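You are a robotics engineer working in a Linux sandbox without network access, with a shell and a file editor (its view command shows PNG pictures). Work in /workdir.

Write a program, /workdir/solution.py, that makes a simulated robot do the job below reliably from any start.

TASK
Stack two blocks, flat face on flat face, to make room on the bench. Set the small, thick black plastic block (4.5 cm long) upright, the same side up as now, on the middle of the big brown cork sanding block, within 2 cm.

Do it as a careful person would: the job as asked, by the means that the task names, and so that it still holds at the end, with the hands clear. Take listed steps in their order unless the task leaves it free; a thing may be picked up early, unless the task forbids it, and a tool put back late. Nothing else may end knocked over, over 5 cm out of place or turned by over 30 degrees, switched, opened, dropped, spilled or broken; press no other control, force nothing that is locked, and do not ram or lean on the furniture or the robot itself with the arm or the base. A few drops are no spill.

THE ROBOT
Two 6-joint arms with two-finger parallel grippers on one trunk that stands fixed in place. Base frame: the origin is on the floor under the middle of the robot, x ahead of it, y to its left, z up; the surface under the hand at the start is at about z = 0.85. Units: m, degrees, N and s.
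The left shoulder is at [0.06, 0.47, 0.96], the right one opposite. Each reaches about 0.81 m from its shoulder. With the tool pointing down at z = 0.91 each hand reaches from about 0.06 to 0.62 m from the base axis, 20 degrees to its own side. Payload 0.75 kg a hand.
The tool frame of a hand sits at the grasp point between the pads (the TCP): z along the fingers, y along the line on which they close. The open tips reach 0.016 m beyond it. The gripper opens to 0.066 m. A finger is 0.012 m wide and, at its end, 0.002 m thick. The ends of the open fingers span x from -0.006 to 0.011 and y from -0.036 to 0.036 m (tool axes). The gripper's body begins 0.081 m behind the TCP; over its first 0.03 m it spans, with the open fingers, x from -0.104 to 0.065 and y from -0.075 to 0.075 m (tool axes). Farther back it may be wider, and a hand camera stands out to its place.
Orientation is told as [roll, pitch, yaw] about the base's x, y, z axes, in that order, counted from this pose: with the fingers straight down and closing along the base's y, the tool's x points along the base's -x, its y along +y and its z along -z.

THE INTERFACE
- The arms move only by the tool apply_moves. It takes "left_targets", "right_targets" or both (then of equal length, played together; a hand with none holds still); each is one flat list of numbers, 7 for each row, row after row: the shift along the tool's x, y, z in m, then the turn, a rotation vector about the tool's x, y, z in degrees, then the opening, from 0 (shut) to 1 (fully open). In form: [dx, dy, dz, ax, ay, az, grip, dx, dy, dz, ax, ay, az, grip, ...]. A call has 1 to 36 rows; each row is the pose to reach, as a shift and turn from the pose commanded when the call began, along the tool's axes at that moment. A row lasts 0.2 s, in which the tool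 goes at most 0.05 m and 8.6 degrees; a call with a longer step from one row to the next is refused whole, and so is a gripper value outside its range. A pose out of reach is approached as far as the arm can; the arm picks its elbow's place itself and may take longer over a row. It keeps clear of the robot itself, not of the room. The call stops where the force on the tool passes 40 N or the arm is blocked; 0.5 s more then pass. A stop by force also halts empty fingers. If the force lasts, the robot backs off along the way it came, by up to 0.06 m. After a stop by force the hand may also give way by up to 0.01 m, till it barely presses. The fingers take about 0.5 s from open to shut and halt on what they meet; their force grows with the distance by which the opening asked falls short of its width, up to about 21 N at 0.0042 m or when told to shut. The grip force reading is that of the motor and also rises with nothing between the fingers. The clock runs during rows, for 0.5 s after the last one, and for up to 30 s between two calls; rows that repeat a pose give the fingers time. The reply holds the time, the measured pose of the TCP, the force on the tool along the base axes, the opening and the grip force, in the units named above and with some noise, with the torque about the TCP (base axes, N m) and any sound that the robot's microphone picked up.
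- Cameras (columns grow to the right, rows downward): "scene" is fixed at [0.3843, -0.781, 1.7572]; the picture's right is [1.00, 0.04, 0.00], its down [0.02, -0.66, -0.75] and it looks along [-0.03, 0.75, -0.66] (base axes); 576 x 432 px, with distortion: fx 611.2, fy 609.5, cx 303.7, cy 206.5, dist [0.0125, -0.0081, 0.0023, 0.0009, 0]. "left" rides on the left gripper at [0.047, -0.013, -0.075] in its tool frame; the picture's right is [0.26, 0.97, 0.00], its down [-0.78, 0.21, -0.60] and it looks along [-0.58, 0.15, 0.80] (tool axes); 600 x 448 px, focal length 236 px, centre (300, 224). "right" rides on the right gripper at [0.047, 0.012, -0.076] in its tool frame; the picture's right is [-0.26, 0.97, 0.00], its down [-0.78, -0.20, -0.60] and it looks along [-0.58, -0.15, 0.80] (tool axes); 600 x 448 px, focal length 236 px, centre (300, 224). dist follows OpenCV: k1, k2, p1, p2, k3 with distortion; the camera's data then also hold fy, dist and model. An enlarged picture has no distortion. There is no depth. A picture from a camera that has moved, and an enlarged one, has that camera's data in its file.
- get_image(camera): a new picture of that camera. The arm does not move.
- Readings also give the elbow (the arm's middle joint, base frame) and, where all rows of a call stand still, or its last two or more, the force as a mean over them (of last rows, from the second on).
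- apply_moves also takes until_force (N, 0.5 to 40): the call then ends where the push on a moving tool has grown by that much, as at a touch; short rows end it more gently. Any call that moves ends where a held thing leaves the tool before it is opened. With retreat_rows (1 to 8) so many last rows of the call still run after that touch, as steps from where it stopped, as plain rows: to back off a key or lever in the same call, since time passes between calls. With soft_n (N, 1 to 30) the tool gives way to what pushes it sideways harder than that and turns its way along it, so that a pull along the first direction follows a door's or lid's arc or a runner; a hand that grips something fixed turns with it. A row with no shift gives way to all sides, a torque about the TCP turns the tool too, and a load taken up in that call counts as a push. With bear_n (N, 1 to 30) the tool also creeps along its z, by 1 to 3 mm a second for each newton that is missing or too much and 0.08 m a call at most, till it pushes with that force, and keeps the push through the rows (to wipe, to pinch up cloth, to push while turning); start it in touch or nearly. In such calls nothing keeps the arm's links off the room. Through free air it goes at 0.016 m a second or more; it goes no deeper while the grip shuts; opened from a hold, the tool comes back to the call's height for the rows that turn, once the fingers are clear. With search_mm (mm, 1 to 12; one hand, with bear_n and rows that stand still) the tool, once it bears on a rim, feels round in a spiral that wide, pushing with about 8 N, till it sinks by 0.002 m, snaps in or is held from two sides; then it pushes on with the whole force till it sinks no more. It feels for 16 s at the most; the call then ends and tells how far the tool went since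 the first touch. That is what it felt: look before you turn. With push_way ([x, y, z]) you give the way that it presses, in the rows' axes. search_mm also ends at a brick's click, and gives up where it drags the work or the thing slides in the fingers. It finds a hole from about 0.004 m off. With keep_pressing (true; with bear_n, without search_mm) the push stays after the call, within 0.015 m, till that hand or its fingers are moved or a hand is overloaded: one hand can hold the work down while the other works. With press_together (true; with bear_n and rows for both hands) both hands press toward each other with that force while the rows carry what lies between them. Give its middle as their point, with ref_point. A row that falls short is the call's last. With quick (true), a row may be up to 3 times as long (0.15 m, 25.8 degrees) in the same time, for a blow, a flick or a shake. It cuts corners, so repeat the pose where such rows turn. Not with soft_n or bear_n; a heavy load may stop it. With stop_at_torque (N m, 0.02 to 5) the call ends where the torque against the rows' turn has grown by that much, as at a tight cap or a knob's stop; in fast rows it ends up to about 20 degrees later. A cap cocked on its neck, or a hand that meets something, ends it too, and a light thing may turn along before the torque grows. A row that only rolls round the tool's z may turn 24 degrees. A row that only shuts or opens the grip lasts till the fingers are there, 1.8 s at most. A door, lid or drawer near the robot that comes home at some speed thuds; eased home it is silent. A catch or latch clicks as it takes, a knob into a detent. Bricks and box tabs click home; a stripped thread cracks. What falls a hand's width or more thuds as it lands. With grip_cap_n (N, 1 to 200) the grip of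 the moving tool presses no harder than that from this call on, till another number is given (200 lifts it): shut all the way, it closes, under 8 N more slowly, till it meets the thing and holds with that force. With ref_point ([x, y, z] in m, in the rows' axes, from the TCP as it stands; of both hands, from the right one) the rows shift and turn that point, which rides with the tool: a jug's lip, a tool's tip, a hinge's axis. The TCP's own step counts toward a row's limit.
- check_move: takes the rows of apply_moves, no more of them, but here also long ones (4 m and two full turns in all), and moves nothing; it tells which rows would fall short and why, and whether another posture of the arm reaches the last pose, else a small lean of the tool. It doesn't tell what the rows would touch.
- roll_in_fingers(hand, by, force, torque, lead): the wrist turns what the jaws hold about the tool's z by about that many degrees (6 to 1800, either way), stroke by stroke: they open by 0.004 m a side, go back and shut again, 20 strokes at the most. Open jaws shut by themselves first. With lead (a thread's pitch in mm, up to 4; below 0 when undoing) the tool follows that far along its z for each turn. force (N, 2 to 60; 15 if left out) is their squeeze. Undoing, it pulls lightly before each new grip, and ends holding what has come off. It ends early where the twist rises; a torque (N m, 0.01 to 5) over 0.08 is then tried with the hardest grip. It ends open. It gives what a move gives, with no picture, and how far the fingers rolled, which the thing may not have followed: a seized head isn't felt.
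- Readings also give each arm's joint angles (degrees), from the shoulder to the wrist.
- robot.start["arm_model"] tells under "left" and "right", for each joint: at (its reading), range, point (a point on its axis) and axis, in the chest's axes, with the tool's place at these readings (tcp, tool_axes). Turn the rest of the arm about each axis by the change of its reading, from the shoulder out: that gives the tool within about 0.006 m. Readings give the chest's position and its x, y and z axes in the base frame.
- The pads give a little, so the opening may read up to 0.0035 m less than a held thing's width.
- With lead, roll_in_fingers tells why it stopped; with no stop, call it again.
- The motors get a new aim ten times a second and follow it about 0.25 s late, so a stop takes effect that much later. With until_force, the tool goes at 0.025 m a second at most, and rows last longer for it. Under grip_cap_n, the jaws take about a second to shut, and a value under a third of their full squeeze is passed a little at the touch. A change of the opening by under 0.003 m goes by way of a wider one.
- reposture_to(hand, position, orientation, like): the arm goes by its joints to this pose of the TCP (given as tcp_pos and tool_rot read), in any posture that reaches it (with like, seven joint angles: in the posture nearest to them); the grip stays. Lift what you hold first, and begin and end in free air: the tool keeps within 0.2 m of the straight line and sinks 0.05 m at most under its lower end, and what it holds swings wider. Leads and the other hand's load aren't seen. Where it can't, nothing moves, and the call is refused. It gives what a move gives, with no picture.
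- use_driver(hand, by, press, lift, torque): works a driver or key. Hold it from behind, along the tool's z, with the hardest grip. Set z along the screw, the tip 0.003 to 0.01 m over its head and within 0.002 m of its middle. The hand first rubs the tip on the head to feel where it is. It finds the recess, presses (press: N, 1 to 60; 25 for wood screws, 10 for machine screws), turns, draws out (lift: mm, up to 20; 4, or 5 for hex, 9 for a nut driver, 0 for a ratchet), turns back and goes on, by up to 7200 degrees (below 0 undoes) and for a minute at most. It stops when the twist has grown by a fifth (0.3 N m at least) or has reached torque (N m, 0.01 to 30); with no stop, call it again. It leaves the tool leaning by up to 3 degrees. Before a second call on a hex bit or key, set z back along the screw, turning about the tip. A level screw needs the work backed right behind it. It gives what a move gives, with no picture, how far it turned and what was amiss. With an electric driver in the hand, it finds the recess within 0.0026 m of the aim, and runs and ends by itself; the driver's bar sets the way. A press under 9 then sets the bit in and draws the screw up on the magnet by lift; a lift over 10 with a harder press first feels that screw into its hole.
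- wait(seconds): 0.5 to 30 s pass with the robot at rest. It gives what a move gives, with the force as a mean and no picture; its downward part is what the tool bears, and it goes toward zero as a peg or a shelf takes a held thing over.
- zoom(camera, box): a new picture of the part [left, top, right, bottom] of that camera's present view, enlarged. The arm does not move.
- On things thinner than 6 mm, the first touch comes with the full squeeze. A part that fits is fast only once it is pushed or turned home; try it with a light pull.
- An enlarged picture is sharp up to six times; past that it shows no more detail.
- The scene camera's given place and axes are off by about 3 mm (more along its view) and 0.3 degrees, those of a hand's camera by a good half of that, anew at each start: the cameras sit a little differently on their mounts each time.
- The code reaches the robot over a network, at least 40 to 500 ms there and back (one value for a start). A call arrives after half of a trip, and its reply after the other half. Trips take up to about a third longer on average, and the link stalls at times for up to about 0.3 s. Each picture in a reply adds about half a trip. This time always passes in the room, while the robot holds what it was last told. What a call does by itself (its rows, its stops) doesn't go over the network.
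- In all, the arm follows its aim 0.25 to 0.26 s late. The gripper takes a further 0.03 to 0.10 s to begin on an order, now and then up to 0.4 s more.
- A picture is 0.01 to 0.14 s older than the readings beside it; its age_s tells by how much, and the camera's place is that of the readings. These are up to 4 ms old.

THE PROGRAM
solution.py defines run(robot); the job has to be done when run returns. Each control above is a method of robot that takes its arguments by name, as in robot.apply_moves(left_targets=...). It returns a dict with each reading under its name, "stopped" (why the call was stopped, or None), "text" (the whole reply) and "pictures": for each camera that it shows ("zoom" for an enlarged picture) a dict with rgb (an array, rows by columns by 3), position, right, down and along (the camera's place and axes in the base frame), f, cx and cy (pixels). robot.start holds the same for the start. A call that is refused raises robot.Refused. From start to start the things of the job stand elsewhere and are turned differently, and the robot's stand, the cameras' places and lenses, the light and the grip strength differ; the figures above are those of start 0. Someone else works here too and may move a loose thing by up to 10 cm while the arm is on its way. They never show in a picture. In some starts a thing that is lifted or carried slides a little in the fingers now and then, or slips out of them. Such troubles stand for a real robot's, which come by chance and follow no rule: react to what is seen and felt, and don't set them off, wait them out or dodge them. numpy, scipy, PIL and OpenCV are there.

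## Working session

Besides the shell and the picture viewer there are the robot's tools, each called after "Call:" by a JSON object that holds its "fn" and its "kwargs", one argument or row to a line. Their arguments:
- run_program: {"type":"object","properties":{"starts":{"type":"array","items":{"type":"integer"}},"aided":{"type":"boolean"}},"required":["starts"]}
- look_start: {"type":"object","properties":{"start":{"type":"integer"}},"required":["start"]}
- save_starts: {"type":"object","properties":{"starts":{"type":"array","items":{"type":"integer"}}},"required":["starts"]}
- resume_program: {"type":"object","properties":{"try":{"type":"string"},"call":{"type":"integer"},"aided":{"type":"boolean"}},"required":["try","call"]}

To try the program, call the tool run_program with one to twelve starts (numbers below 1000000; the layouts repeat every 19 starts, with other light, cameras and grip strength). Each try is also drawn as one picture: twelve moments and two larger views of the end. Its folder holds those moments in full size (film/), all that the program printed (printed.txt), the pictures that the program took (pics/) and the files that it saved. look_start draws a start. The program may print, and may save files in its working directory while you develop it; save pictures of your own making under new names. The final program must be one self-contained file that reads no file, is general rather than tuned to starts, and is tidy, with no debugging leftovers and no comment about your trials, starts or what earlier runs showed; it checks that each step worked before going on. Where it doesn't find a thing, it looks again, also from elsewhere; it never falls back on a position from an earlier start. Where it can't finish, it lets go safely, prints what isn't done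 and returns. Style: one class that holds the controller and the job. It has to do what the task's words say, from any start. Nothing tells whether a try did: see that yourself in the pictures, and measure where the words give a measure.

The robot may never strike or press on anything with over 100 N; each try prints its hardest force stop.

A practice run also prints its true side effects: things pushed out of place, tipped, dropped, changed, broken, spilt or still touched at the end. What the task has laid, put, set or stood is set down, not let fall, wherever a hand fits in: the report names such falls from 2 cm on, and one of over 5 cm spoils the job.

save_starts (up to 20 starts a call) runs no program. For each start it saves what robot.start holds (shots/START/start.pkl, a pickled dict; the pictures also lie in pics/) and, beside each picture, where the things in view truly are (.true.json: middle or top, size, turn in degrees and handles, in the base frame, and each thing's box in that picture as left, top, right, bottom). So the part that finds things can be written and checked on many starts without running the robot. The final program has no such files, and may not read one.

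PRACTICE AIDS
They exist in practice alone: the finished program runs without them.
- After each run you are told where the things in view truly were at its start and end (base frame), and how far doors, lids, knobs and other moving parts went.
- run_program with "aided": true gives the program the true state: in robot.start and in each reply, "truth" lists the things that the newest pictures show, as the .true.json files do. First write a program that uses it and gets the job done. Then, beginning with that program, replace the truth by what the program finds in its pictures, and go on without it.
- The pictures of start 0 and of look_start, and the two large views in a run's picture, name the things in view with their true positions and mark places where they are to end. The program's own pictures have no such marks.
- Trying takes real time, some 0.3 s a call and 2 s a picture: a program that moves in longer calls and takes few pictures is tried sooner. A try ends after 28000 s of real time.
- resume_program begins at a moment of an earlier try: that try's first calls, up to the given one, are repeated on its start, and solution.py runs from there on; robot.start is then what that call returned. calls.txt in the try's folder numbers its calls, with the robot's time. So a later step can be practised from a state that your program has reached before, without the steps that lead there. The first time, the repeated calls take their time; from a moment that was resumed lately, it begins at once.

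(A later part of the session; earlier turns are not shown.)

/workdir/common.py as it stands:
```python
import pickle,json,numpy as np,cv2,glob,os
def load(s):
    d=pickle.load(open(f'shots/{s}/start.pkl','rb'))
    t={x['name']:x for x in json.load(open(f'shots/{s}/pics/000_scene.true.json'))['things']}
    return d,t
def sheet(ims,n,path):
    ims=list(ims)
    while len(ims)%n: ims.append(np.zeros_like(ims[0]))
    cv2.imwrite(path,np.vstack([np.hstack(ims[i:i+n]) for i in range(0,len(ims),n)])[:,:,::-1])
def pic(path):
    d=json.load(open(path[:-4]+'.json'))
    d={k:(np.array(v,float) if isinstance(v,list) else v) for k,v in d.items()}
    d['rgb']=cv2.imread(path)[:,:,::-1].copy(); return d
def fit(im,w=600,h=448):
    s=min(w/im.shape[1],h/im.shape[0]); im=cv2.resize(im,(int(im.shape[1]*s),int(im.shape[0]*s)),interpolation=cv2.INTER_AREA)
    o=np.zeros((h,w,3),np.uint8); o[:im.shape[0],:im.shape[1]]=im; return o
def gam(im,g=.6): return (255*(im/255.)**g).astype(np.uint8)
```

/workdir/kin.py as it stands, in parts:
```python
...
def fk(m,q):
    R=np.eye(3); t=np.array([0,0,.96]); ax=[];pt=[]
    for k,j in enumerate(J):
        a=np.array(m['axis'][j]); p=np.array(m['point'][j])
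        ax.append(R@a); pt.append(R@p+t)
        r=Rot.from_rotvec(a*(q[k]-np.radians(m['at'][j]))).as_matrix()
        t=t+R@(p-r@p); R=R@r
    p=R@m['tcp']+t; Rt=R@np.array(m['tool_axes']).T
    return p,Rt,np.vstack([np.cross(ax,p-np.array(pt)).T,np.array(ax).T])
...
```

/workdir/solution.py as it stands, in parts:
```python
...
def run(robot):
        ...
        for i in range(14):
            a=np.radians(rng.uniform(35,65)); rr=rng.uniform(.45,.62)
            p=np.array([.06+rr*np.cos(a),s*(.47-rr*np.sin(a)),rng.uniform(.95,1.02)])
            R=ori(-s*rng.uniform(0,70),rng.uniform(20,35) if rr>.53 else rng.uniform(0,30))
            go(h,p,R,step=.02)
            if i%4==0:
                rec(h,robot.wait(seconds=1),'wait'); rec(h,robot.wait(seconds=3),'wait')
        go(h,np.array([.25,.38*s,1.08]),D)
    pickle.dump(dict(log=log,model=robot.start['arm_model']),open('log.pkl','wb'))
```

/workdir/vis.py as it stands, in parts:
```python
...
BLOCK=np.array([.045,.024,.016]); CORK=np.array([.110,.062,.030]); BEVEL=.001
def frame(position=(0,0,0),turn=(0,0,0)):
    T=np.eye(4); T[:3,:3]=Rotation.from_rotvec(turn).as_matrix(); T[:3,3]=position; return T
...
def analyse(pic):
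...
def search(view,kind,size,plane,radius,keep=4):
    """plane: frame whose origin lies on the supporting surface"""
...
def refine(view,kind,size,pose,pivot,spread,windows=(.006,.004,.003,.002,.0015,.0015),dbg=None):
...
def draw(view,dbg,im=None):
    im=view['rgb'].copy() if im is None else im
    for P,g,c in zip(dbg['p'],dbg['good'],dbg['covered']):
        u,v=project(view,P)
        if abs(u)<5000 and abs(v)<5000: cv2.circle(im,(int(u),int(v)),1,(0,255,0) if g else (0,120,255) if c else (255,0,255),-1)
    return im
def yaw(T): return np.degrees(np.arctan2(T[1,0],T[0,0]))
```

```bash
cd /workdir; cat > t2.py <<'E'
from common import *
from vis import *
import time
np.set_printoptions(precision=1,suppress=True,linewidth=200)
MOUNT={'left':([.047,-.013,-.075],[[.26,.97,0],[-.78,.21,-.6],[-.58,.15,.8]]),'right':([.047,.012,-.076],[[-.26,.97,0],[-.78,-.2,-.6],[-.58,-.15,.8]])}
ims=[]
for run,s in (('002_start0',0),('003_start10',10),('003_start11',11),('003_start1',1)):
    d,t=load(s)
    for f in sorted(glob.glob(f'runs/{run}/pics/*.png')):
        b=os.path.basename(f)
        if b.startswith('000'): continue
        p=pic(f)
        if p['position'][2]>1.3:
            if b[:3] in('007','008','001','002'):
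                kind,size,name=('block',BLOCK,'droop block') if b[:3] in('007','001') else ('cork',CORK,'sanding block')
                v=analyse(p); C=search(v,kind,size,frame((*t[name]['centre'][:2],.85)),.03); dbg={}
                T,g,c=refine(v,kind,size,C[0][1],frame(C[0][1][:3,3]),[1,1,1e-4,1e-3,1e-3,1],dbg=dbg)
                print(run,b,kind,'%.2f g%.2f'%(C[0][0],g),(T[:3,3]-t[name]['centre'])*1000,'mean resid mm %.2f'%(dbg['mean']*1000))
            continue
        if p['along'][2]>-.3: continue
        h='left' if 'left' in b else 'right'
        kind,size,name=('block',BLOCK,'droop block') if h=='right' else ('cork',CORK,'sanding block')
        Rt=np.array([p['right'],p['down'],p['along']]).T@np.array(MOUNT[h][1]); tcp=p['position']-Rt@MOUNT[h][0]
        v=analyse(p); C=search(v,kind,size,frame((*t[name]['centre'][:2],.85)),.05)
        if not C: print(run,b,'none'); continue
        dbg={}
        T,g,c=refine(v,kind,size,C[0][1],frame(tcp),[1,1,.006,.07,.07,1],windows=(.01,.008,.006,.004,.003,.002,.0015,.0015),dbg=dbg)
        print(run,b,kind,'%.2f g%.2f c%.2f'%(C[0][0],g,c),'tcpz %.3f'%tcp[2],'d',(T[:3,3]-t[name]['centre'])*1000,'dz %.1f(%.1f)'%(dbg['x'][2]*1000,dbg['sd'][2]*1000),'tilt',np.degrees(dbg['x'][3:5]),np.degrees(dbg['sd'][3:5]),'yaw %.1f'%((yaw(T)-t[name]['yaw']+(90 if kind=='cork' else 0))%180-90))
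        if s==10: ims.append(fit(draw(v,dbg),450,336))
sheet(ims[:12],4,'view/a.png')
E
python t2.py
```

```text
002_start0 001_zoom.png block 1.00 g0.94 [-1.8  0.8 -0. ] mean resid mm -0.08
002_start0 002_zoom.png cork 0.93 g0.82 [-2.2  0.2 -0. ] mean resid mm -0.33
002_start0 008_right.png block 1.00 g1.00 c0.00 tcpz 0.982 d [4.6 2.8 2.4] dz -1.0(3.1) tilt [ 2.3 -3.2] [1.9 1.8] yaw -6.6
002_start0 010_right.png block 1.00 g1.00 c0.00 tcpz 0.951 d [3.8 3.4 1.8] dz -0.8(2.2) tilt [ 2.7 -3.3] [1.8 1.7] yaw -6.5
002_start0 013_right.png block 1.00 g1.00 c0.00 tcpz 0.922 d [3.4 3.4 0.7] dz -1.1(1.5) tilt [ 2.5 -3.3] [1.6 1.4] yaw -6.3
002_start0 014_zoom.png block 1.00 g0.97 c0.00 tcpz 0.922 d [3.9 3.2 0.5] dz -1.4(1.1) tilt [ 2.8 -3.8] [1.2 1.1] yaw -6.3
002_start0 038_right.png block 0.79 g0.77 c0.23 tcpz 0.871 d [ 2.9 -4.1  0.3] dz 2.0(2.8) tilt [2.7 1.1] [1.5 2.1] yaw -6.0
002_start0 054_right.png block 1.00 g1.00 c0.00 tcpz 0.964 d [ 4.7 -1.4  2.6] dz -2.8(3.2) tilt [ 1.9 -3.3] [1.8 1.3] yaw -6.6
002_start0 056_right.png block 0.91 g0.86 c0.12 tcpz 0.965 d [ 3.8 -1.   3.5] dz -0.5(3.5) tilt [ 2.7 -2.6] [1.8 1.4] yaw -5.9
002_start0 059_right.png block 0.77 g0.73 c0.27 tcpz 0.966 d [ 5.2 -1.4  1.8] dz 1.2(4.1) tilt [ 2.3 -0.5] [2.1 2.9] yaw -6.6
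003_start10 007_zoom.png block 1.00 g0.82 [ -1.4 -12.1   0. ] mean resid mm 0.04
003_start10 008_zoom.png cork 1.00 g0.75 [-0.4 -5.8  0. ] mean resid mm 0.19
003_start10 020_left.png cork 1.00 g1.00 c0.00 tcpz 0.978 d [-3.1 -9.3  3.2] dz 2.5(0.9) tilt [-1.8 -0.4] [1.  0.9] yaw 1.7
003_start10 023_left.png cork 0.88 g1.00 c0.00 tcpz 0.962 d [-3.9 -4.3  5.1] dz 4.1(0.9) tilt [-1.3 -0.3] [0.6 0.8] yaw 2.1
003_start10 027_left.png cork 0.90 g0.98 c0.02 tcpz 0.931 d [-4.5 -4.1  4.4] dz 3.4(0.6) tilt [-1.8 -0.6] [0.5 0.7] yaw 2.1
003_start10 031_left.png cork 0.88 g0.92 c0.08 tcpz 0.933 d [-4.  -8.1  2.3] dz 1.6(1.0) tilt [-2.2 -0.7] [1.5 1.6] yaw 1.6
003_start10 076_right.png block 1.00 g0.97 c0.00 tcpz 0.953 d [4.9 6.6 4.5] dz 1.1(2.8) tilt [-1.2 -3.7] [1.7 1.6] yaw 3.4
003_start10 077_zoom.png block 0.97 g0.90 c0.08 tcpz 0.953 d [5.3 6.5 4. ] dz -1.2(2.4) tilt [-1.6 -5.2] [1.3 1.4] yaw 3.3
003_start10 081_right.png block 1.00 g0.97 c0.00 tcpz 0.954 d [ 2.9  2.7 -0.6] dz -3.8(2.7) tilt [-0.4 -4. ] [2.3 2. ] yaw 2.5
003_start10 082_zoom.png block 1.00 g0.89 c0.08 tcpz 0.954 d [ 3.4  3.  -1.1] dz -5.4(2.1) tilt [-0.1 -4.8] [1.9 1.6] yaw 2.1
003_start10 085_right.png block 1.00 g1.00 c0.00 tcpz 0.925 d [ 1.   4.4 -1. ] dz -2.8(1.9) tilt [-1.6 -4.8] [2.1 1.7] yaw 2.3
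003_start10 086_zoom.png block 1.00 g0.89 c0.10 tcpz 0.924 d [ 1.3  4.6 -1.4] dz -4.4(1.6) tilt [-1.1 -5.5] [1.8 1.3] yaw 1.8
003_start10 090_right.png block 0.87 g0.82 c0.15 tcpz 0.919 d [2.  7.3 3.6] dz 1.3(2.1) tilt [-0.7 -3.7] [1.6 1.5] yaw 4.2
003_start10 091_zoom.png block 0.88 g0.77 c0.21 tcpz 0.919 d [2.4 7.2 3.1] dz -0.0(1.7) tilt [-1.5 -5.2] [1.2 1.2] yaw 3.8
003_start11 007_zoom.png block 0.34 g0.14 [ 15.3 -23.7  -0. ] mean resid mm -0.04
003_start11 008_zoom.png cork 0.79 g0.33 [-9.9 -2.4  0. ] mean resid mm 0.10
003_start11 020_left.png cork 0.91 g0.86 c0.13 tcpz 0.967 d [ 7.2 16.8 -4.2] dz -4.1(1.2) tilt [3.1 1.8] [0.7 0.9] yaw -0.4
003_start11 023_left.png cork 0.94 g0.81 c0.17 tcpz 0.969 d [ 3.1 11.  -5.5] dz -2.9(0.8) tilt [2.9 4.1] [0.7 1. ] yaw -0.8
003_start11 027_left.png cork 1.00 g0.74 c0.26 tcpz 0.938 d [ 6.3 10.  -6.2] dz -5.7(0.5) tilt [2.9 2. ] [0.6 0.9] yaw -1.0
003_start11 031_left.png cork 0.82 g0.67 c0.33 tcpz 0.934 d [10.1 15.4 -4.5] dz -4.0(0.7) tilt [3.4 2.8] [0.7 0.9] yaw 0.0
003_start11 076_right.png block 0.98 g1.00 c0.00 tcpz 0.956 d [-0.5  5.2  3. ] dz -1.3(2.9) tilt [-0.  -4.1] [1.8 1.7] yaw 0.4
003_start11 077_zoom.png block 1.00 g1.00 c0.00 tcpz 0.956 d [0.1 5.2 2.3] dz -2.2(2.2) tilt [-0.3 -4.6] [1.3 1.3] yaw 0.4
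003_start11 081_right.png block 1.00 g1.00 c0.00 tcpz 0.942 d [ 0.   2.2 -1. ] dz -4.7(2.6) tilt [-0.4 -4.8] [2.4 1.9] yaw -1.1
003_start11 082_zoom.png block 1.00 g1.00 c0.00 tcpz 0.943 d [ 0.4  2.4 -1.5] dz -5.6(2.1) tilt [-0.4 -5.2] [2.  1.4] yaw -1.5
003_start11 085_right.png block 0.92 g0.87 c0.13 tcpz 0.912 d [-1.4  3.2 -1.6] dz -2.2(2.1) tilt [-2.1 -3.7] [2.3 1.7] yaw -0.7
003_start11 086_zoom.png block 0.97 g1.00 c0.00 tcpz 0.912 d [-1.3  3.3 -1.6] dz -2.7(1.4) tilt [-2.8 -5.3] [1.6 1.1] yaw -1.7
003_start11 090_right.png block 0.67 g0.64 c0.36 tcpz 0.910 d [-2.3  5.8  1. ] dz 0.6(2.0) tilt [ 0.1 -0.5] [1.8 3.8] yaw 0.9
003_start11 091_zoom.png block 0.67 g0.62 c0.36 tcpz 0.910 d [-2.1  5.8  0.7] dz -0.1(1.8) tilt [ 0.9 -0.7] [1.4 3.7] yaw 0.9
003_start1 007_zoom.png block 0.84 g0.76 [1.5 0.5 0. ] mean resid mm 0.08
003_start1 008_zoom.png cork 0.93 g0.95 [ 1.3  0.6 -0. ] mean resid mm -0.18
003_start1 019_left.png cork 0.87 g0.96 c0.04 tcpz 0.978 d [-4.6 -3.2 -1.5] dz -0.9(0.9) tilt [-0.3  1.2] [0.9 1. ] yaw -0.7
003_start1 022_left.png cork 0.89 g0.88 c0.11 tcpz 0.963 d [-0.4 -2.7  2.8] dz 2.5(1.2) tilt [-0.8  0.3] [0.9 0.9] yaw 0.0
003_start1 026_left.png cork 0.89 g0.88 c0.11 tcpz 0.934 d [-0.1 -1.1  2.8] dz 2.6(0.7) tilt [-0.6  0.1] [0.7 0.7] yaw 0.3
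003_start1 029_left.png cork 0.85 g0.94 c0.06 tcpz 0.933 d [-3.7 -1.6 -0.7] dz -0.3(0.5) tilt [-0.6  1.2] [0.6 0.8] yaw -0.5
003_start1 074_right.png block 0.87 g0.80 c0.20 tcpz 0.963 d [-4.9  0.5 -2.1] dz -3.0(3.5) tilt [ 0.3 -1. ] [2.  2.1] yaw -1.0
003_start1 075_zoom.png block 0.87 g0.78 c0.20 tcpz 0.963 d [-6.1  0.6 -1. ] dz -3.7(3.7) tilt [ 0.1 -3.1] [1.6 2.3] yaw -0.9
003_start1 078_right.png block 0.90 g0.83 c0.14 tcpz 0.950 d [-2.9 -2.2 -2.1] dz -2.8(2.7) tilt [ 0.3 -0.8] [2.4 2.3] yaw -1.7
003_start1 079_zoom.png block 0.91 g0.71 c0.24 tcpz 0.950 d [-2.8 -2.2 -2. ] dz -2.8(2.7) tilt [-0.  -1.2] [1.9 2.4] yaw -1.8
003_start1 083_right.png block 0.91 g0.84 c0.16 tcpz 0.919 d [-2.5 -2.7 -2.3] dz -3.1(2.0) tilt [-0.3 -2.1] [2.2 2.2] yaw -2.3
003_start1 084_zoom.png block 0.93 g0.77 c0.17 tcpz 0.919 d [-2.  -2.4 -2.7] dz -3.6(1.4) tilt [-0.4 -2.2] [1.8 1.7] yaw -2.4
003_start1 087_right.png block 0.86 g0.82 c0.18 tcpz 0.916 d [-4.  -0.4 -2.9] dz -4.0(2.5) tilt [ 0.3 -1.9] [1.7 1.9] yaw -0.9
003_start1 088_zoom.png block 0.84 g0.75 c0.18 tcpz 0.916 d [-4.1 -0.3 -3. ] dz -5.2(2.2) tilt [-0. -4.] [1.4 1.8] yaw -1.0
```

View /workdir/view/a.png

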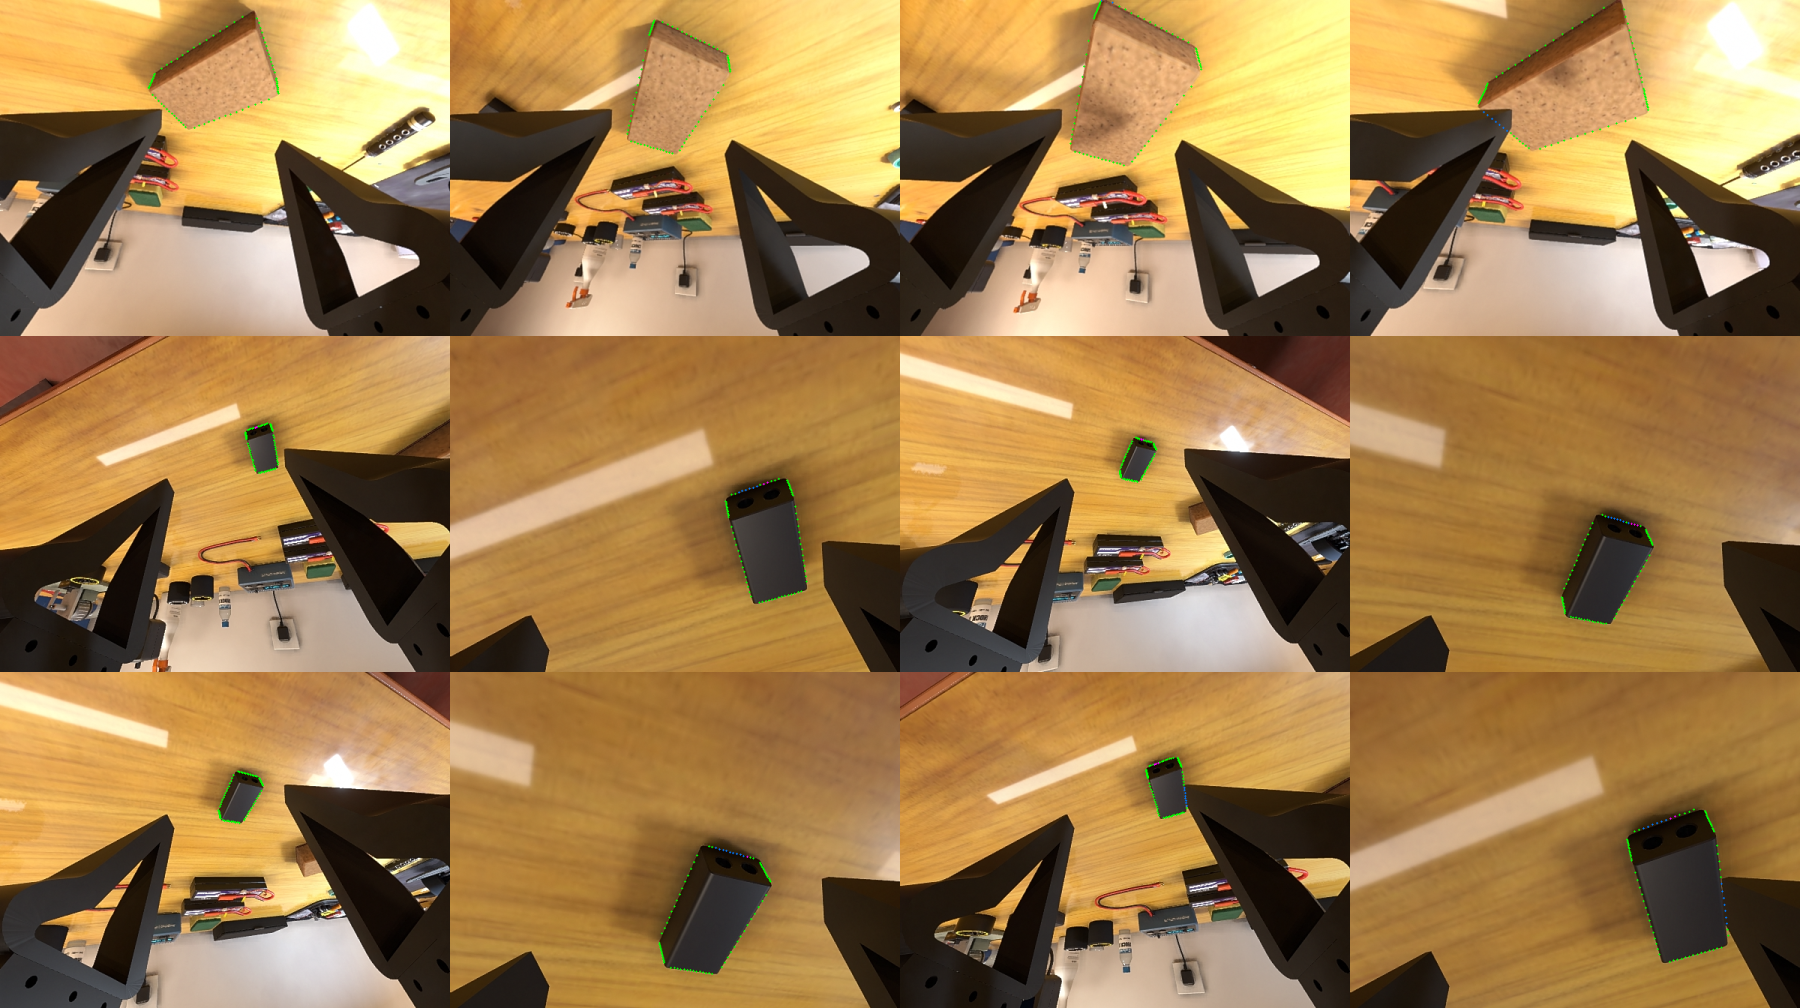

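```bash
cd /workdir; cat runs/003_start11/pics/007_zoom.json; cat > t3.py <<'E'
from common import *
from vis import *
ims=[]
for f in ['003_start11/pics/007_zoom','003_start11/pics/008_zoom','003_start1/pics/084_zoom','003_start10/pics/008_zoom']:
    v=analyse(pic(f'runs/{f}.png'))
    ims+=[v['rgb'],(np.dstack([v['cork'][1],v['block'][1],v['hidden']])*255).astype(np.uint8),np.dstack([(v['block'][0]*255).astype(np.uint8)]*3),np.dstack([np.clip((v['cork'][0]-1.7)*180,0,255).astype(np.uint8)]*3)]
sheet([fit(i,360,270) for i in ims],4,'view/a.png')
E
python t3.py
```

```text
{"position": [-0.3961, -1.1602, 2.1952], "right": [0.78, -0.6257, 0.0], "down": [-0.4421, -0.5511, -0.7077], "along": [0.4428, 0.552, -0.7065], "f": 8005.8, "cx": -30.2, "cy": 414.7, "age_s": 0.078}
```

View /workdir/view/a.png

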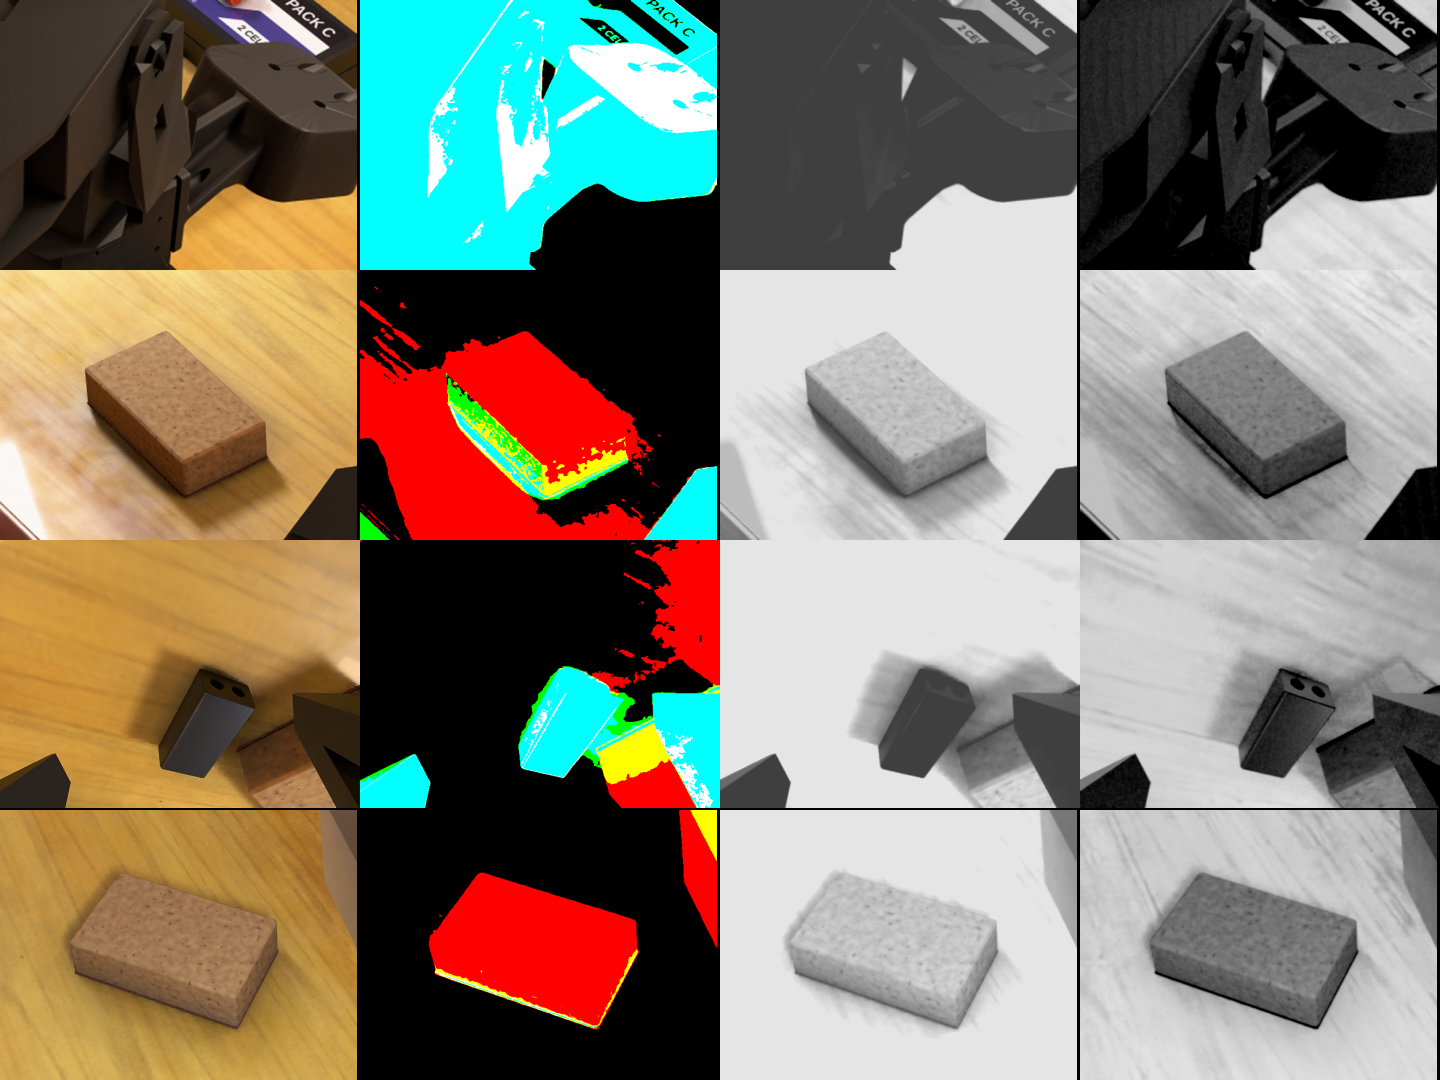

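```bash
cd /workdir; cat > core.py <<'E'
"""Set the small black block on the middle of the cork sanding block.

Poses are 4 x 4 matrices in the base frame. The pose of a block has its origin
in the middle of the underside, x along the longer side and z up.
"""

import cv2
import numpy as np
from scipy import ndimage
from scipy.spatial.transform import Rotation

BENCH = 0.85
WORK_AREA = np.array([0.44, 0.0, BENCH])
WORK_RADIUS = 0.42
SIZES = {"block": np.array([0.045, 0.024, 0.016]),
         "cork": np.array([0.110, 0.062, 0.030])}
BEVEL = 0.001
CELL = 0.004
CLUTTER_HEIGHT = 0.04

SIDES = {"left": 1, "right": -1}
JOINTS = [0, 1, 3, 4, 5, 6]
FINGERS_DOWN = np.diag([-1.0, 1.0, -1.0, 1.0])
FULL_OPENING = 0.066
EASY_REACH = 0.578
FULL_REACH = 0.598
TRAVEL_HEIGHT = BENCH + 0.16
CARRY_CLEARANCE = 0.014
# How far each joint's command has to lead it, turning backward and forward.
JOINT_DRAG = np.radians([[-0.2, -2.0, -1.0, -0.3, -0.2, -0.3],
                         [0.2, -0.1, 0.1, 0.3, 0.3, 0.3]])

WANTED_OFFSET = 0.010
ALLOWED_OFFSET = 0.020
ROUNDS = 10


class BlockStacker:
    """Finds both blocks, drives the arms and checks the stack."""

    def __init__(self, robot):
        self.robot = robot
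        self.reading = robot.start
        self.scene_eye = robot.start["pictures"]["scene"]["position"]
        self.chest = np.eye(4)
        self.chest[:3, :3] = np.transpose(robot.start["chest axes"])
        self.chest[:3, 3] = robot.start["chest position"]
        self.opening = dict.fromkeys(SIDES, FULL_OPENING)
        self.drag = {hand: JOINT_DRAG.copy() for hand in SIDES}
        self.command, self.aim, self.lead = {}, {}, {}
        self.held = {}
        self.seen = {}
        ticks = np.arange(-WORK_RADIUS, WORK_RADIUS, CELL)
        grid = np.meshgrid(ticks, ticks, [0.0], indexing="ij")
        self.cells = np.concatenate(grid, axis=-1) + WORK_AREA
        self.heights = np.zeros(self.cells.shape[:2])

    # ---------------------------------------------------------------- geometry

    @staticmethod
    def frame(position=(0, 0, 0), turn=(0, 0, 0)):
        pose = np.eye(4)
        pose[:3, :3] = Rotation.from_rotvec(turn).as_matrix()
        pose[:3, 3] = position
        return pose

    @staticmethod
    def between(start, end):
        """Shift and rotation vector from start to end, in start's axes."""
        change = np.linalg.inv(start) @ end
        return change[:3, 3], Rotation.from_matrix(change[:3, :3]).as_rotvec()

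    @staticmethod
    def heading(pose):
        return np.arctan2(pose[1, 0], pose[0, 0])

    @staticmethod
    def apart(first, second):
        """Level distance between two poses."""
        return np.linalg.norm(first[:2, 3] - second[:2, 3])

    def raised(self, pose, height):
        return self.frame((0, 0, height)) @ pose

    def facing(self, pose, heading):
        """The pose turned about its own z to this heading."""
        return pose @ self.frame(turn=(0, 0, heading - self.heading(pose)))

    def line(self, start, end, stride, swing):
        """Poses from start to end, at most stride and swing (degrees) apart."""
        shift, turn = self.between(start, end)
        count = int(max(np.linalg.norm(shift) / stride,
                        np.degrees(np.linalg.norm(turn)) / swing)) + 1
        return [start @ self.frame(shift * part, turn * part)
                for part in np.arange(1, count + 1) / count]

    # ------------------------------------------------------------------ vision

    @staticmethod
    def project(view, points):
        ray = points - view["position"]
        depth = np.maximum(ray @ view["along"], 1e-3)
        x, y = ray @ view["right"] / depth, ray @ view["down"] / depth
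        if view.get("dist") is not None:
            k1, k2, p1, p2, k3 = view["dist"]
            rr = np.minimum(x * x + y * y, 1.0)
            radial = 1 + rr * (k1 + rr * (k2 + rr * k3))
            x, y = (x * radial + 2 * p1 * x * y + p2 * (rr + 2 * x * x),
                    y * radial + 2 * p2 * x * y + p1 * (rr + 2 * y * y))
        return view["cx"] + view["f"] * x, view["cy"] + view.get("fy", view["f"]) * y

    def sample(self, view, layer, points):
        """A picture layer's values at points in space; NaN outside the picture."""
        column, row = self.project(view, points)
        return ndimage.map_coordinates(layer, [row - 0.5, column - 0.5], order=1, cval=np.nan)

    @staticmethod
    def analyse(picture):
        """Add layers that tell both blocks from the yellow wood and its shadows.

        Each block gets a shade that rises outward across its outline, and a
        mask of the pixels that may belong to it.
        """
        smooth = cv2.GaussianBlur(picture["rgb"].astype(np.float32), (0, 0), 0.8)
        red, green, blue = cv2.split(smooth + 6)
        hue = (green - blue) / np.maximum(red - blue, 8)
        saturation = (red - blue) / red
        yellow = np.log(green / blue) - 1.5 * np.log(red / green)
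        woody = np.minimum(yellow, 0.35) + 0.5 * np.log(green)
        warm = np.log(np.maximum(2 * red - blue, 20))
        wood = (woody > np.percentile(woody, 95) - 0.35) & (saturation > 0.25)
        if not wood.any():
            wood[:] = True
        woody -= np.median(woody[wood])
        warm -= np.median(warm[wood])
        light = (woody + warm) / 2
        brown = (woody < -0.15) & (warm > -1.15) & (saturation > 0.25) & (abs(hue - 0.43) < 0.22)
        black = (light < -0.75) & ~(brown & (saturation > 0.5))
        return dict(picture,
                    block=(np.maximum(light, -1.2), np.float32(light < -0.6)),
                    cork=(np.maximum(woody, -0.9), np.float32(brown & ~black)),
                    black=np.float32(black))

    def look(self, camera):
        return self.analyse(self.robot.get_image(camera=camera)["pictures"][camera])

    def look_closer(self, camera, view, size, pose):
        """An enlarged picture of a box that the view shows."""
        rows, columns = view["rgb"].shape[:2]
        whole = np.array([columns, rows])
        pixels = np.transpose(self.project(view, self.corners(size, pose)))
        low, high = np.clip([pixels.min(0), pixels.max(0)], 0, whole)
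        half = whole / 2 * np.clip(1.8 * max((high - low) / whole), 1 / 6, 1)
        middle = np.clip((low + high) / 2, half, whole - half)
        box = [int(round(edge)) for edge in (*(middle - half), *(middle + half))]
        return self.analyse(self.robot.zoom(camera=camera, box=box)["pictures"]["zoom"])

    @staticmethod
    def corners(size, pose):
        unit = np.array([(x, y, z) for x in (-0.5, 0.5) for y in (-0.5, 0.5) for z in (0, 1)])
        return unit * size @ pose[:3, :3].T + pose[:3, 3]

    @staticmethod
    def outline(size, poses, eye, count):
        """Points on a box's edges, their outward normals and share of its outline."""
        axes = np.eye(3)
        along, first, second = np.stack([(axes[i], a * axes[i - 1], b * axes[i - 2])
                                         for i in range(3) for a in (-1, 1) for b in (-1, 1)], 1)
        half = size / 2 - BEVEL
        to_base = poses[:, :3, :3].transpose(0, 2, 1)
        centres = poses[:, :3, 3] + poses[:, :3, 2] * size[2] / 2
        eyes = np.einsum("nij,nj->ni", to_base, eye - centres)
        on_rim = (eyes @ first.T > abs(first) @ half) != (eyes @ second.T > abs(second) @ half)
        middles = (first + second) * half
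        rays = middles - eyes[:, None]
        normals = np.cross(along, rays / np.linalg.norm(rays, axis=-1, keepdims=True))
        slant = np.linalg.norm(normals, axis=-1) + 1e-9
        normals *= (np.sign((normals * middles).sum(-1)) / slant)[..., None]
        spacing = (np.arange(count) + 0.5) / count * 1.8 - 0.9
        points = (middles + BEVEL * normals)[:, :, None] + (along * half)[:, None] * spacing[:, None]
        shares = np.repeat(on_rim * slant * (along @ size), count, 1)
        return (points.reshape(len(poses), -1, 3) @ to_base + centres[:, None],
                np.repeat(normals @ to_base, count, 1),
                shares / shares.sum(1, keepdims=True))

    def candidates(self, view, name, size, surface, radius):
        """The likeliest rough poses of a box on a surface, around its origin."""
        shade, mask = view[name]
        possible = np.maximum(mask, view["black"])
        margin = 0.002 + 0.08 * size.min()
        axes, rise = surface[:3, :2], surface[:3, 2] * size[2] / 2
        ticks = np.arange(-radius, radius, margin)
        offsets = np.stack(np.meshgrid(ticks, ticks), -1).reshape(-1, 2)
        centres = offsets[np.hypot(*offsets.T) < radius] @ axes.T + surface[:3, 3] + rise
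        angles = np.arange(12) * np.pi / 6
        ring = np.c_[np.cos(angles), np.sin(angles)] @ axes.T
        core = self.sample(view, mask, centres[:, None] + ring * 0.35 * size[1]) > 0.5
        centres = centres[core.mean(1) > 0.3]
        around = self.sample(view, possible, centres[:, None] + ring * 0.9 * size.max()) < 0.5
        centres = centres[around.mean(1) > 0.1]
        if not len(centres):
            return []
        yaws = np.arange(15) * np.pi / 15
        scores = []
        for yaw in yaws:
            poses = np.tile(surface @ self.frame(turn=(0, 0, yaw)), (len(centres), 1, 1))
            poses[:, :3, 3] = centres - rise
            points, normals, shares = self.outline(size, poses, view["position"], 3)
            inner, outer = points - margin * normals, points + margin * normals
            contrast = self.sample(view, shade, outer) - self.sample(view, shade, inner)
            edge = np.clip(contrast / 0.3, 0, 1) * self.sample(view, mask, inner)
            hollow = 1 - self.sample(view, possible, (inner + centres[:, None]) / 2)
            scores.append(np.nansum(shares * edge, 1) - np.nansum(shares * hollow, 1))
        best_yaw, score = yaws[np.argmax(scores, 0)], np.max(scores, 0)
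        found = []
        while len(found) < 4 and score.max() > 0.2:
            best = score.argmax()
            pose = surface @ self.frame(turn=(0, 0, best_yaw[best]))
            pose[:3, 3] = centres[best] - rise
            found.append(pose)
            score[np.linalg.norm(centres - centres[best], axis=1) < 0.3 * size.max()] = 0
        return found

    def fit(self, view, name, size, pose, pivot, height_doubt, tilt_doubt):
        """Fit a box's outline to the edges in a view.

        The surface under it may rise at the pivot and tilt about it by the
        given doubts. Returns the pose, the share of the outline that lies on
        edges, and the share that is hidden.
        """
        shade, mask = view[name]
        pivot = self.frame(pivot)
        local = np.linalg.inv(pivot) @ pose
        prior = np.array([0.1, 0.1, height_doubt, tilt_doubt, tilt_doubt, 1]) ** -2
        pixel = abs((pose[:3, 3] - view["position"]) @ view["along"]) / view["f"]
        gap, noise = max(0.0005, 1.5 * pixel), 0.0002 + 0.3 * pixel
        change = np.zeros(6)
        for window in np.geomspace(0.004 + 0.2 * size.min(), 0.0015, 8):
            points, normals, shares = self.outline(size, pose[None], view["position"], 14)
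            points, normals, shares = points[shares > 0], normals[shares > 0], shares[shares > 0]
            steps = np.linspace(-1, 1, 61) * max(window, 2.5 * pixel)
            probes, out = points[:, None] + normals[:, None] * steps[:, None], normals[:, None]
            rise = np.nan_to_num(self.sample(view, shade, probes + gap * out)
                                 - self.sample(view, shade, probes - gap * out))
            own = self.sample(view, mask, probes - (gap + 0.0015) * out) > 0.5
            best = np.argmax(rise * own * (1 - 0.3 * abs(steps / steps[-1])), 1)
            peak = (rise * own)[np.arange(len(best)), best]
            near_peak = abs(steps - steps[best, None]) < 2 * gap
            ridge = np.maximum(rise - 0.6 * peak[:, None], 0) * near_peak + 1e-12
            misses, sharp = ridge @ steps / ridge.sum(1), peak > 0.1
            slopes = np.c_[normals, np.cross(points - pivot[:3, 3] - change[:3], normals)]
            update = np.zeros(6)
            for power in (1, 2, 2, 2, 2):
                outlying = 1 + ((misses - slopes @ update) / max(window / 3, 2 * noise)) ** 2
                weights = 25 * sharp * shares / noise ** 2 / outlying ** power
                update = np.linalg.solve(slopes.T * weights @ slopes + np.diag(prior),
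                                         slopes.T @ (weights * misses) - prior * change)
            change += update
            pose = pivot @ self.frame(change[:3], change[3:]) @ local
        matched = sharp & (abs(misses - slopes @ update) < 0.012 * size.max() + pixel)
        hidden = ~(self.sample(view, view["black"], points + 3 * gap * normals) < 0.5)
        return pose, shares @ matched, shares @ (hidden & ~matched)

    @staticmethod
    def convincing(matched, hidden, least):
        return matched >= least and matched >= 0.75 * (1 - hidden)

    def find_in_scene(self, view, name, size):
        """A box's pose on the bench or on the cork by the fixed camera, or None."""
        surfaces = [(self.frame(WORK_AREA), WORK_RADIUS)]
        if name == "block":
            surfaces.insert(0, (self.cork_top(self.seen["cork"]), 0.065))
        for surface, radius in surfaces:
            for rough in self.candidates(view, name, size, surface, radius):
                close = self.look_closer("scene", view, size, rough)
                pose, matched, hidden = self.fit(close, name, size, rough, rough[:3, 3], 1e-4, 1e-3)
                by_size = self.fit(close, name, size, pose, pose[:3, 3], 0.1, 1e-3)[0]
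                wrong_surface = surface is not surfaces[-1][0] and by_size[2, 3] < pose[2, 3] - 0.015 \
                    and self.apart(pose, surface) > ALLOWED_OFFSET
                if self.convincing(matched, hidden, 0.6) and not wrong_surface:
                    return pose
        return None

    def find_by_hand(self, hand, name, size, surface, radius, least=0.6):
        """A box's pose as this arm's readings place it, by its camera, or None."""
        view = self.look(hand)
        tcp = self.tool(hand)[:3, 3]
        fits = [self.fit(view, name, size, rough, tcp, 0.006, 0.06)
                for rough in [surface, *self.candidates(view, name, size, surface, radius)]]
        fits = [fit for fit in fits if self.convincing(*fit[1:], least)]
        return max(fits, key=lambda fit: fit[1])[0] if fits else None

    def cork_top(self, cork):
        return cork @ self.frame((0, 0, SIZES["cork"][2]))

    def map_heights(self, view):
        """Estimate how high everything but the black block stands on the bench."""
        clutter = np.uint8(view["cork"][0] < -0.5)
        for name, pose in self.seen.items():
            pixels = np.transpose(self.project(view, self.corners(SIZES[name] + 0.008, pose)))
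            cv2.fillConvexPoly(clutter, cv2.convexHull(np.int32(pixels)), 0)
        clutter = np.float32(cv2.morphologyEx(clutter, cv2.MORPH_CLOSE, np.ones((5, 5))))
        levels = np.linspace(0, CLUTTER_HEIGHT, 8, endpoint=False)
        blocked = [~(self.sample(view, clutter, self.cells + (0, 0, z)) < 0.5) for z in levels]
        self.heights = np.cumprod(blocked, 0).sum(0) * levels[1]
        cork = self.seen["cork"]
        local = (self.cells - cork[:3, 3]) @ cork[:3, :2]
        self.heights[(abs(local) < SIZES["cork"][:2] / 2).all(-1)] = SIZES["cork"][2]

    # -------------------------------------------------------------------- arms

    def tool(self, hand):
        turn = Rotation.from_euler("xyz", self.reading[f"{hand}_tool_rot"], degrees=True)
        return self.frame(self.reading[f"{hand}_tcp_pos"], turn.as_rotvec()) @ FINGERS_DOWN

    def shoulder(self, hand):
        return (self.chest @ self.frame(self.robot.start["arm_model"][hand]["point"][1]))[:3, 3]

    def stretch(self, hand, tool):
        """Distance from the shoulder to the wrist with the tool at this pose."""
        model = self.robot.start["arm_model"][hand]
        length = np.linalg.norm(np.subtract(model["tcp"], model["point"][5]))
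        return np.linalg.norm(tool[:3, 3] - length * tool[:3, 2] - self.shoulder(hand))

    def forward(self, hand, angles):
        """The tool's pose and Jacobian at these joint angles."""
        model = self.robot.start["arm_model"][hand]
        link, axes, points = self.chest, [], []
        for joint, angle in zip(JOINTS, angles):
            axis, point = np.array(model["axis"][joint]), np.array(model["point"][joint])
            axes.append(link[:3, :3] @ axis)
            points.append(link[:3, :3] @ point + link[:3, 3])
            turn = axis * (angle - np.radians(model["at"][joint]))
            link = link @ self.frame(point, turn) @ self.frame(-point)
        rest = Rotation.from_matrix(np.transpose(model["tool_axes"])).as_rotvec()
        tool = link @ self.frame(model["tcp"], rest)
        return tool, np.hstack([np.cross(axes, tool[:3, 3] - np.array(points)), axes]).T

    def inverse(self, hand, tool, angles):
        """The joint angles near the given ones that put the tool at this pose."""
        for _ in range(30):
            reached, jacobian = self.forward(hand, angles)
            error = np.concatenate([reached[:3, :3] @ part for part in self.between(reached, tool)])
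            if abs(error).max() < 2e-5:
                break
            step = np.linalg.solve(jacobian.T @ jacobian + 1e-4 * np.eye(6), jacobian.T @ error)
            angles = angles + np.clip(step, -0.2, 0.2)
        return angles

    def anchor(self, hand):
        """Note where the joints are and how far their commands lead them."""
        angles = np.radians(self.reading[f"{hand}_joint angles"])[JOINTS]
        self.aim[hand] = self.inverse(hand, self.tool(hand), angles)
        self.lead[hand] = self.inverse(hand, self.command[hand], angles) - self.aim[hand]

    def reset_command(self, hand):
        """Give an absolute order, so that the pose the rows count from is known."""
        self.command[hand] = self.raised(self.tool(hand), 0.01)
        self.reading = self.robot.reposture_to(
            hand=hand, position=self.command[hand][:3, 3].tolist(),
            orientation=list(self.reading[f"{hand}_tool_rot"]),
            like=list(self.reading[f"{hand}_joint angles"]))
        self.anchor(hand)

    def send(self, hand, commands):
        """Play commanded poses; raises if the arm is stopped or the block is lost."""
        poses = [self.command[hand]]
        for command in commands:
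            poses += self.line(poses[-1], command, 0.048, 7.5)
        for first in range(1, len(poses), 20):
            batch, rows = poses[first:first + 20], []
            for pose in batch:
                shift, turn = self.between(self.command[hand], pose)
                rows += [*shift, *np.degrees(turn), self.opening[hand] / FULL_OPENING]
            self.reading = self.robot.apply_moves(**{f"{hand}_targets": list(map(float, rows))})
            stopped = self.reading["stopped"]
            self.command[hand] = self.tool(hand) if stopped else batch[-1]
            if hand in self.held and not self.grips(hand, self.held[hand]):
                del self.held[hand]
                stopped = "the block slipped out"
            if stopped:
                self.anchor(hand)
                raise RuntimeError(f"the {hand} arm stopped: {stopped}")

    def steer(self, hand, goals, stride):
        """Commands along straight lines that lead each joint by its drag."""
        path = [self.forward(hand, self.aim[hand])[0]]
        for goal in goals:
            if self.stretch(hand, goal) > FULL_REACH:
                raise RuntimeError(f"the {hand} arm cannot reach that far")
            path += self.line(path[-1], goal, stride, 6)
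        commands = []
        for pose in path[1:]:
            angles = self.inverse(hand, pose, self.aim[hand])
            turn = angles - self.aim[hand]
            drag = np.choose(turn > 0, self.drag[hand])
            self.lead[hand] += (drag - self.lead[hand]) * np.minimum(abs(turn) / 0.003, 1)
            self.aim[hand] = angles
            commands.append(self.forward(hand, angles + self.lead[hand])[0])
        self.send(hand, commands + commands[-1:])
        return turn

    def move(self, hand, *goals, stride=0.03):
        """Move through free air, and learn the joints' drag from where it ends."""
        turn = self.steer(hand, goals, stride)
        self.anchor(hand)
        if goals[-1][2, 3] < TRAVEL_HEIGHT:
            for joint in np.flatnonzero(abs(turn) > 0.003):
                index = int(turn[joint] > 0), joint
                felt = np.clip(self.lead[hand][joint] - JOINT_DRAG[index], -0.02, 0.02)
                self.drag[hand][index] += 0.7 * (JOINT_DRAG[index] + felt - self.drag[hand][index])

    def settle(self, hand, goal, tolerance=0.003):
        """Move to a pose and correct until the readings agree with it."""
        for _ in range(4):
            if np.linalg.norm(self.tool(hand)[:3, 3] - goal[:3, 3]) < tolerance:
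                return
            self.move(hand, goal, stride=0.012)
        if np.linalg.norm(self.tool(hand)[:3, 3] - goal[:3, 3]) > tolerance + 0.006:
            raise RuntimeError(f"the {hand} hand did not get to its place")

    def touch_down(self, hand, depth):
        """Lower the hand until it stops following, then take the push off."""
        start = self.tool(hand)
        height = start[2, 3]
        for drop in np.arange(0.0025, depth, 0.0025):
            self.steer(hand, [self.raised(start, -drop)], 0.01)
            before, height = height, self.tool(hand)[2, 3]
            if height - (start[2, 3] - drop) > 0.004 and before - height < 0.0007:
                lead = 0.8 * self.lead[hand] + 0.2 * self.drag[hand].mean(0)
                self.anchor(hand)
                self.send(hand, [self.forward(hand, self.aim[hand] + lead)[0]])
                self.anchor(hand)
                return True
        self.anchor(hand)
        return False

    def set_fingers(self, hand, opening):
        self.held.pop(hand, None)
        self.opening[hand] = opening
        self.send(hand, [self.command[hand]] * 3)

    def grips(self, hand, width):
        return abs(self.reading[f"{hand}_finger_gap"] - width + 0.001) < 0.005

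    def travel(self, hand, goal):
        """Go to a pose by way of a height that clears the things on the bench."""
        over = [self.raised(pose, max(TRAVEL_HEIGHT - pose[2, 3], 0)) for pose in (self.tool(hand), goal)]
        self.move(hand, *(self.within_reach(hand, pose) for pose in (*over, goal)))

    def within_reach(self, hand, tool):
        """The pose, drawn level toward the shoulder as far as the arm needs."""
        inward = (self.shoulder(hand) - tool[:3, 3]) * (1, 1, 0)
        excess = max(self.stretch(hand, tool) - (EASY_REACH + FULL_REACH) / 2, 0)
        return self.frame(1.2 * excess * inward / np.linalg.norm(inward)) @ tool

    def park(self, hand):
        """Fold the arm up by its shoulder, where it hides the least of the bench."""
        def distance_of_shadow(spot):
            arm = np.array([spot, spot + (0, 0, 0.2)]) - self.scene_eye
            shadow = self.scene_eye + arm * (BENCH - self.scene_eye[2]) / np.minimum(arm[:, 2:], -0.01)
            return min(np.linalg.norm(shadow - WORK_AREA, axis=1).min(), WORK_RADIUS)

        spots = [self.shoulder(hand) + (0.21 * np.cos(angle), 0.21 * np.sin(angle), 0.13)
                 for angle in SIDES[hand] * np.radians([-25, 15, 55])]
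        spot = max(spots, key=distance_of_shadow)
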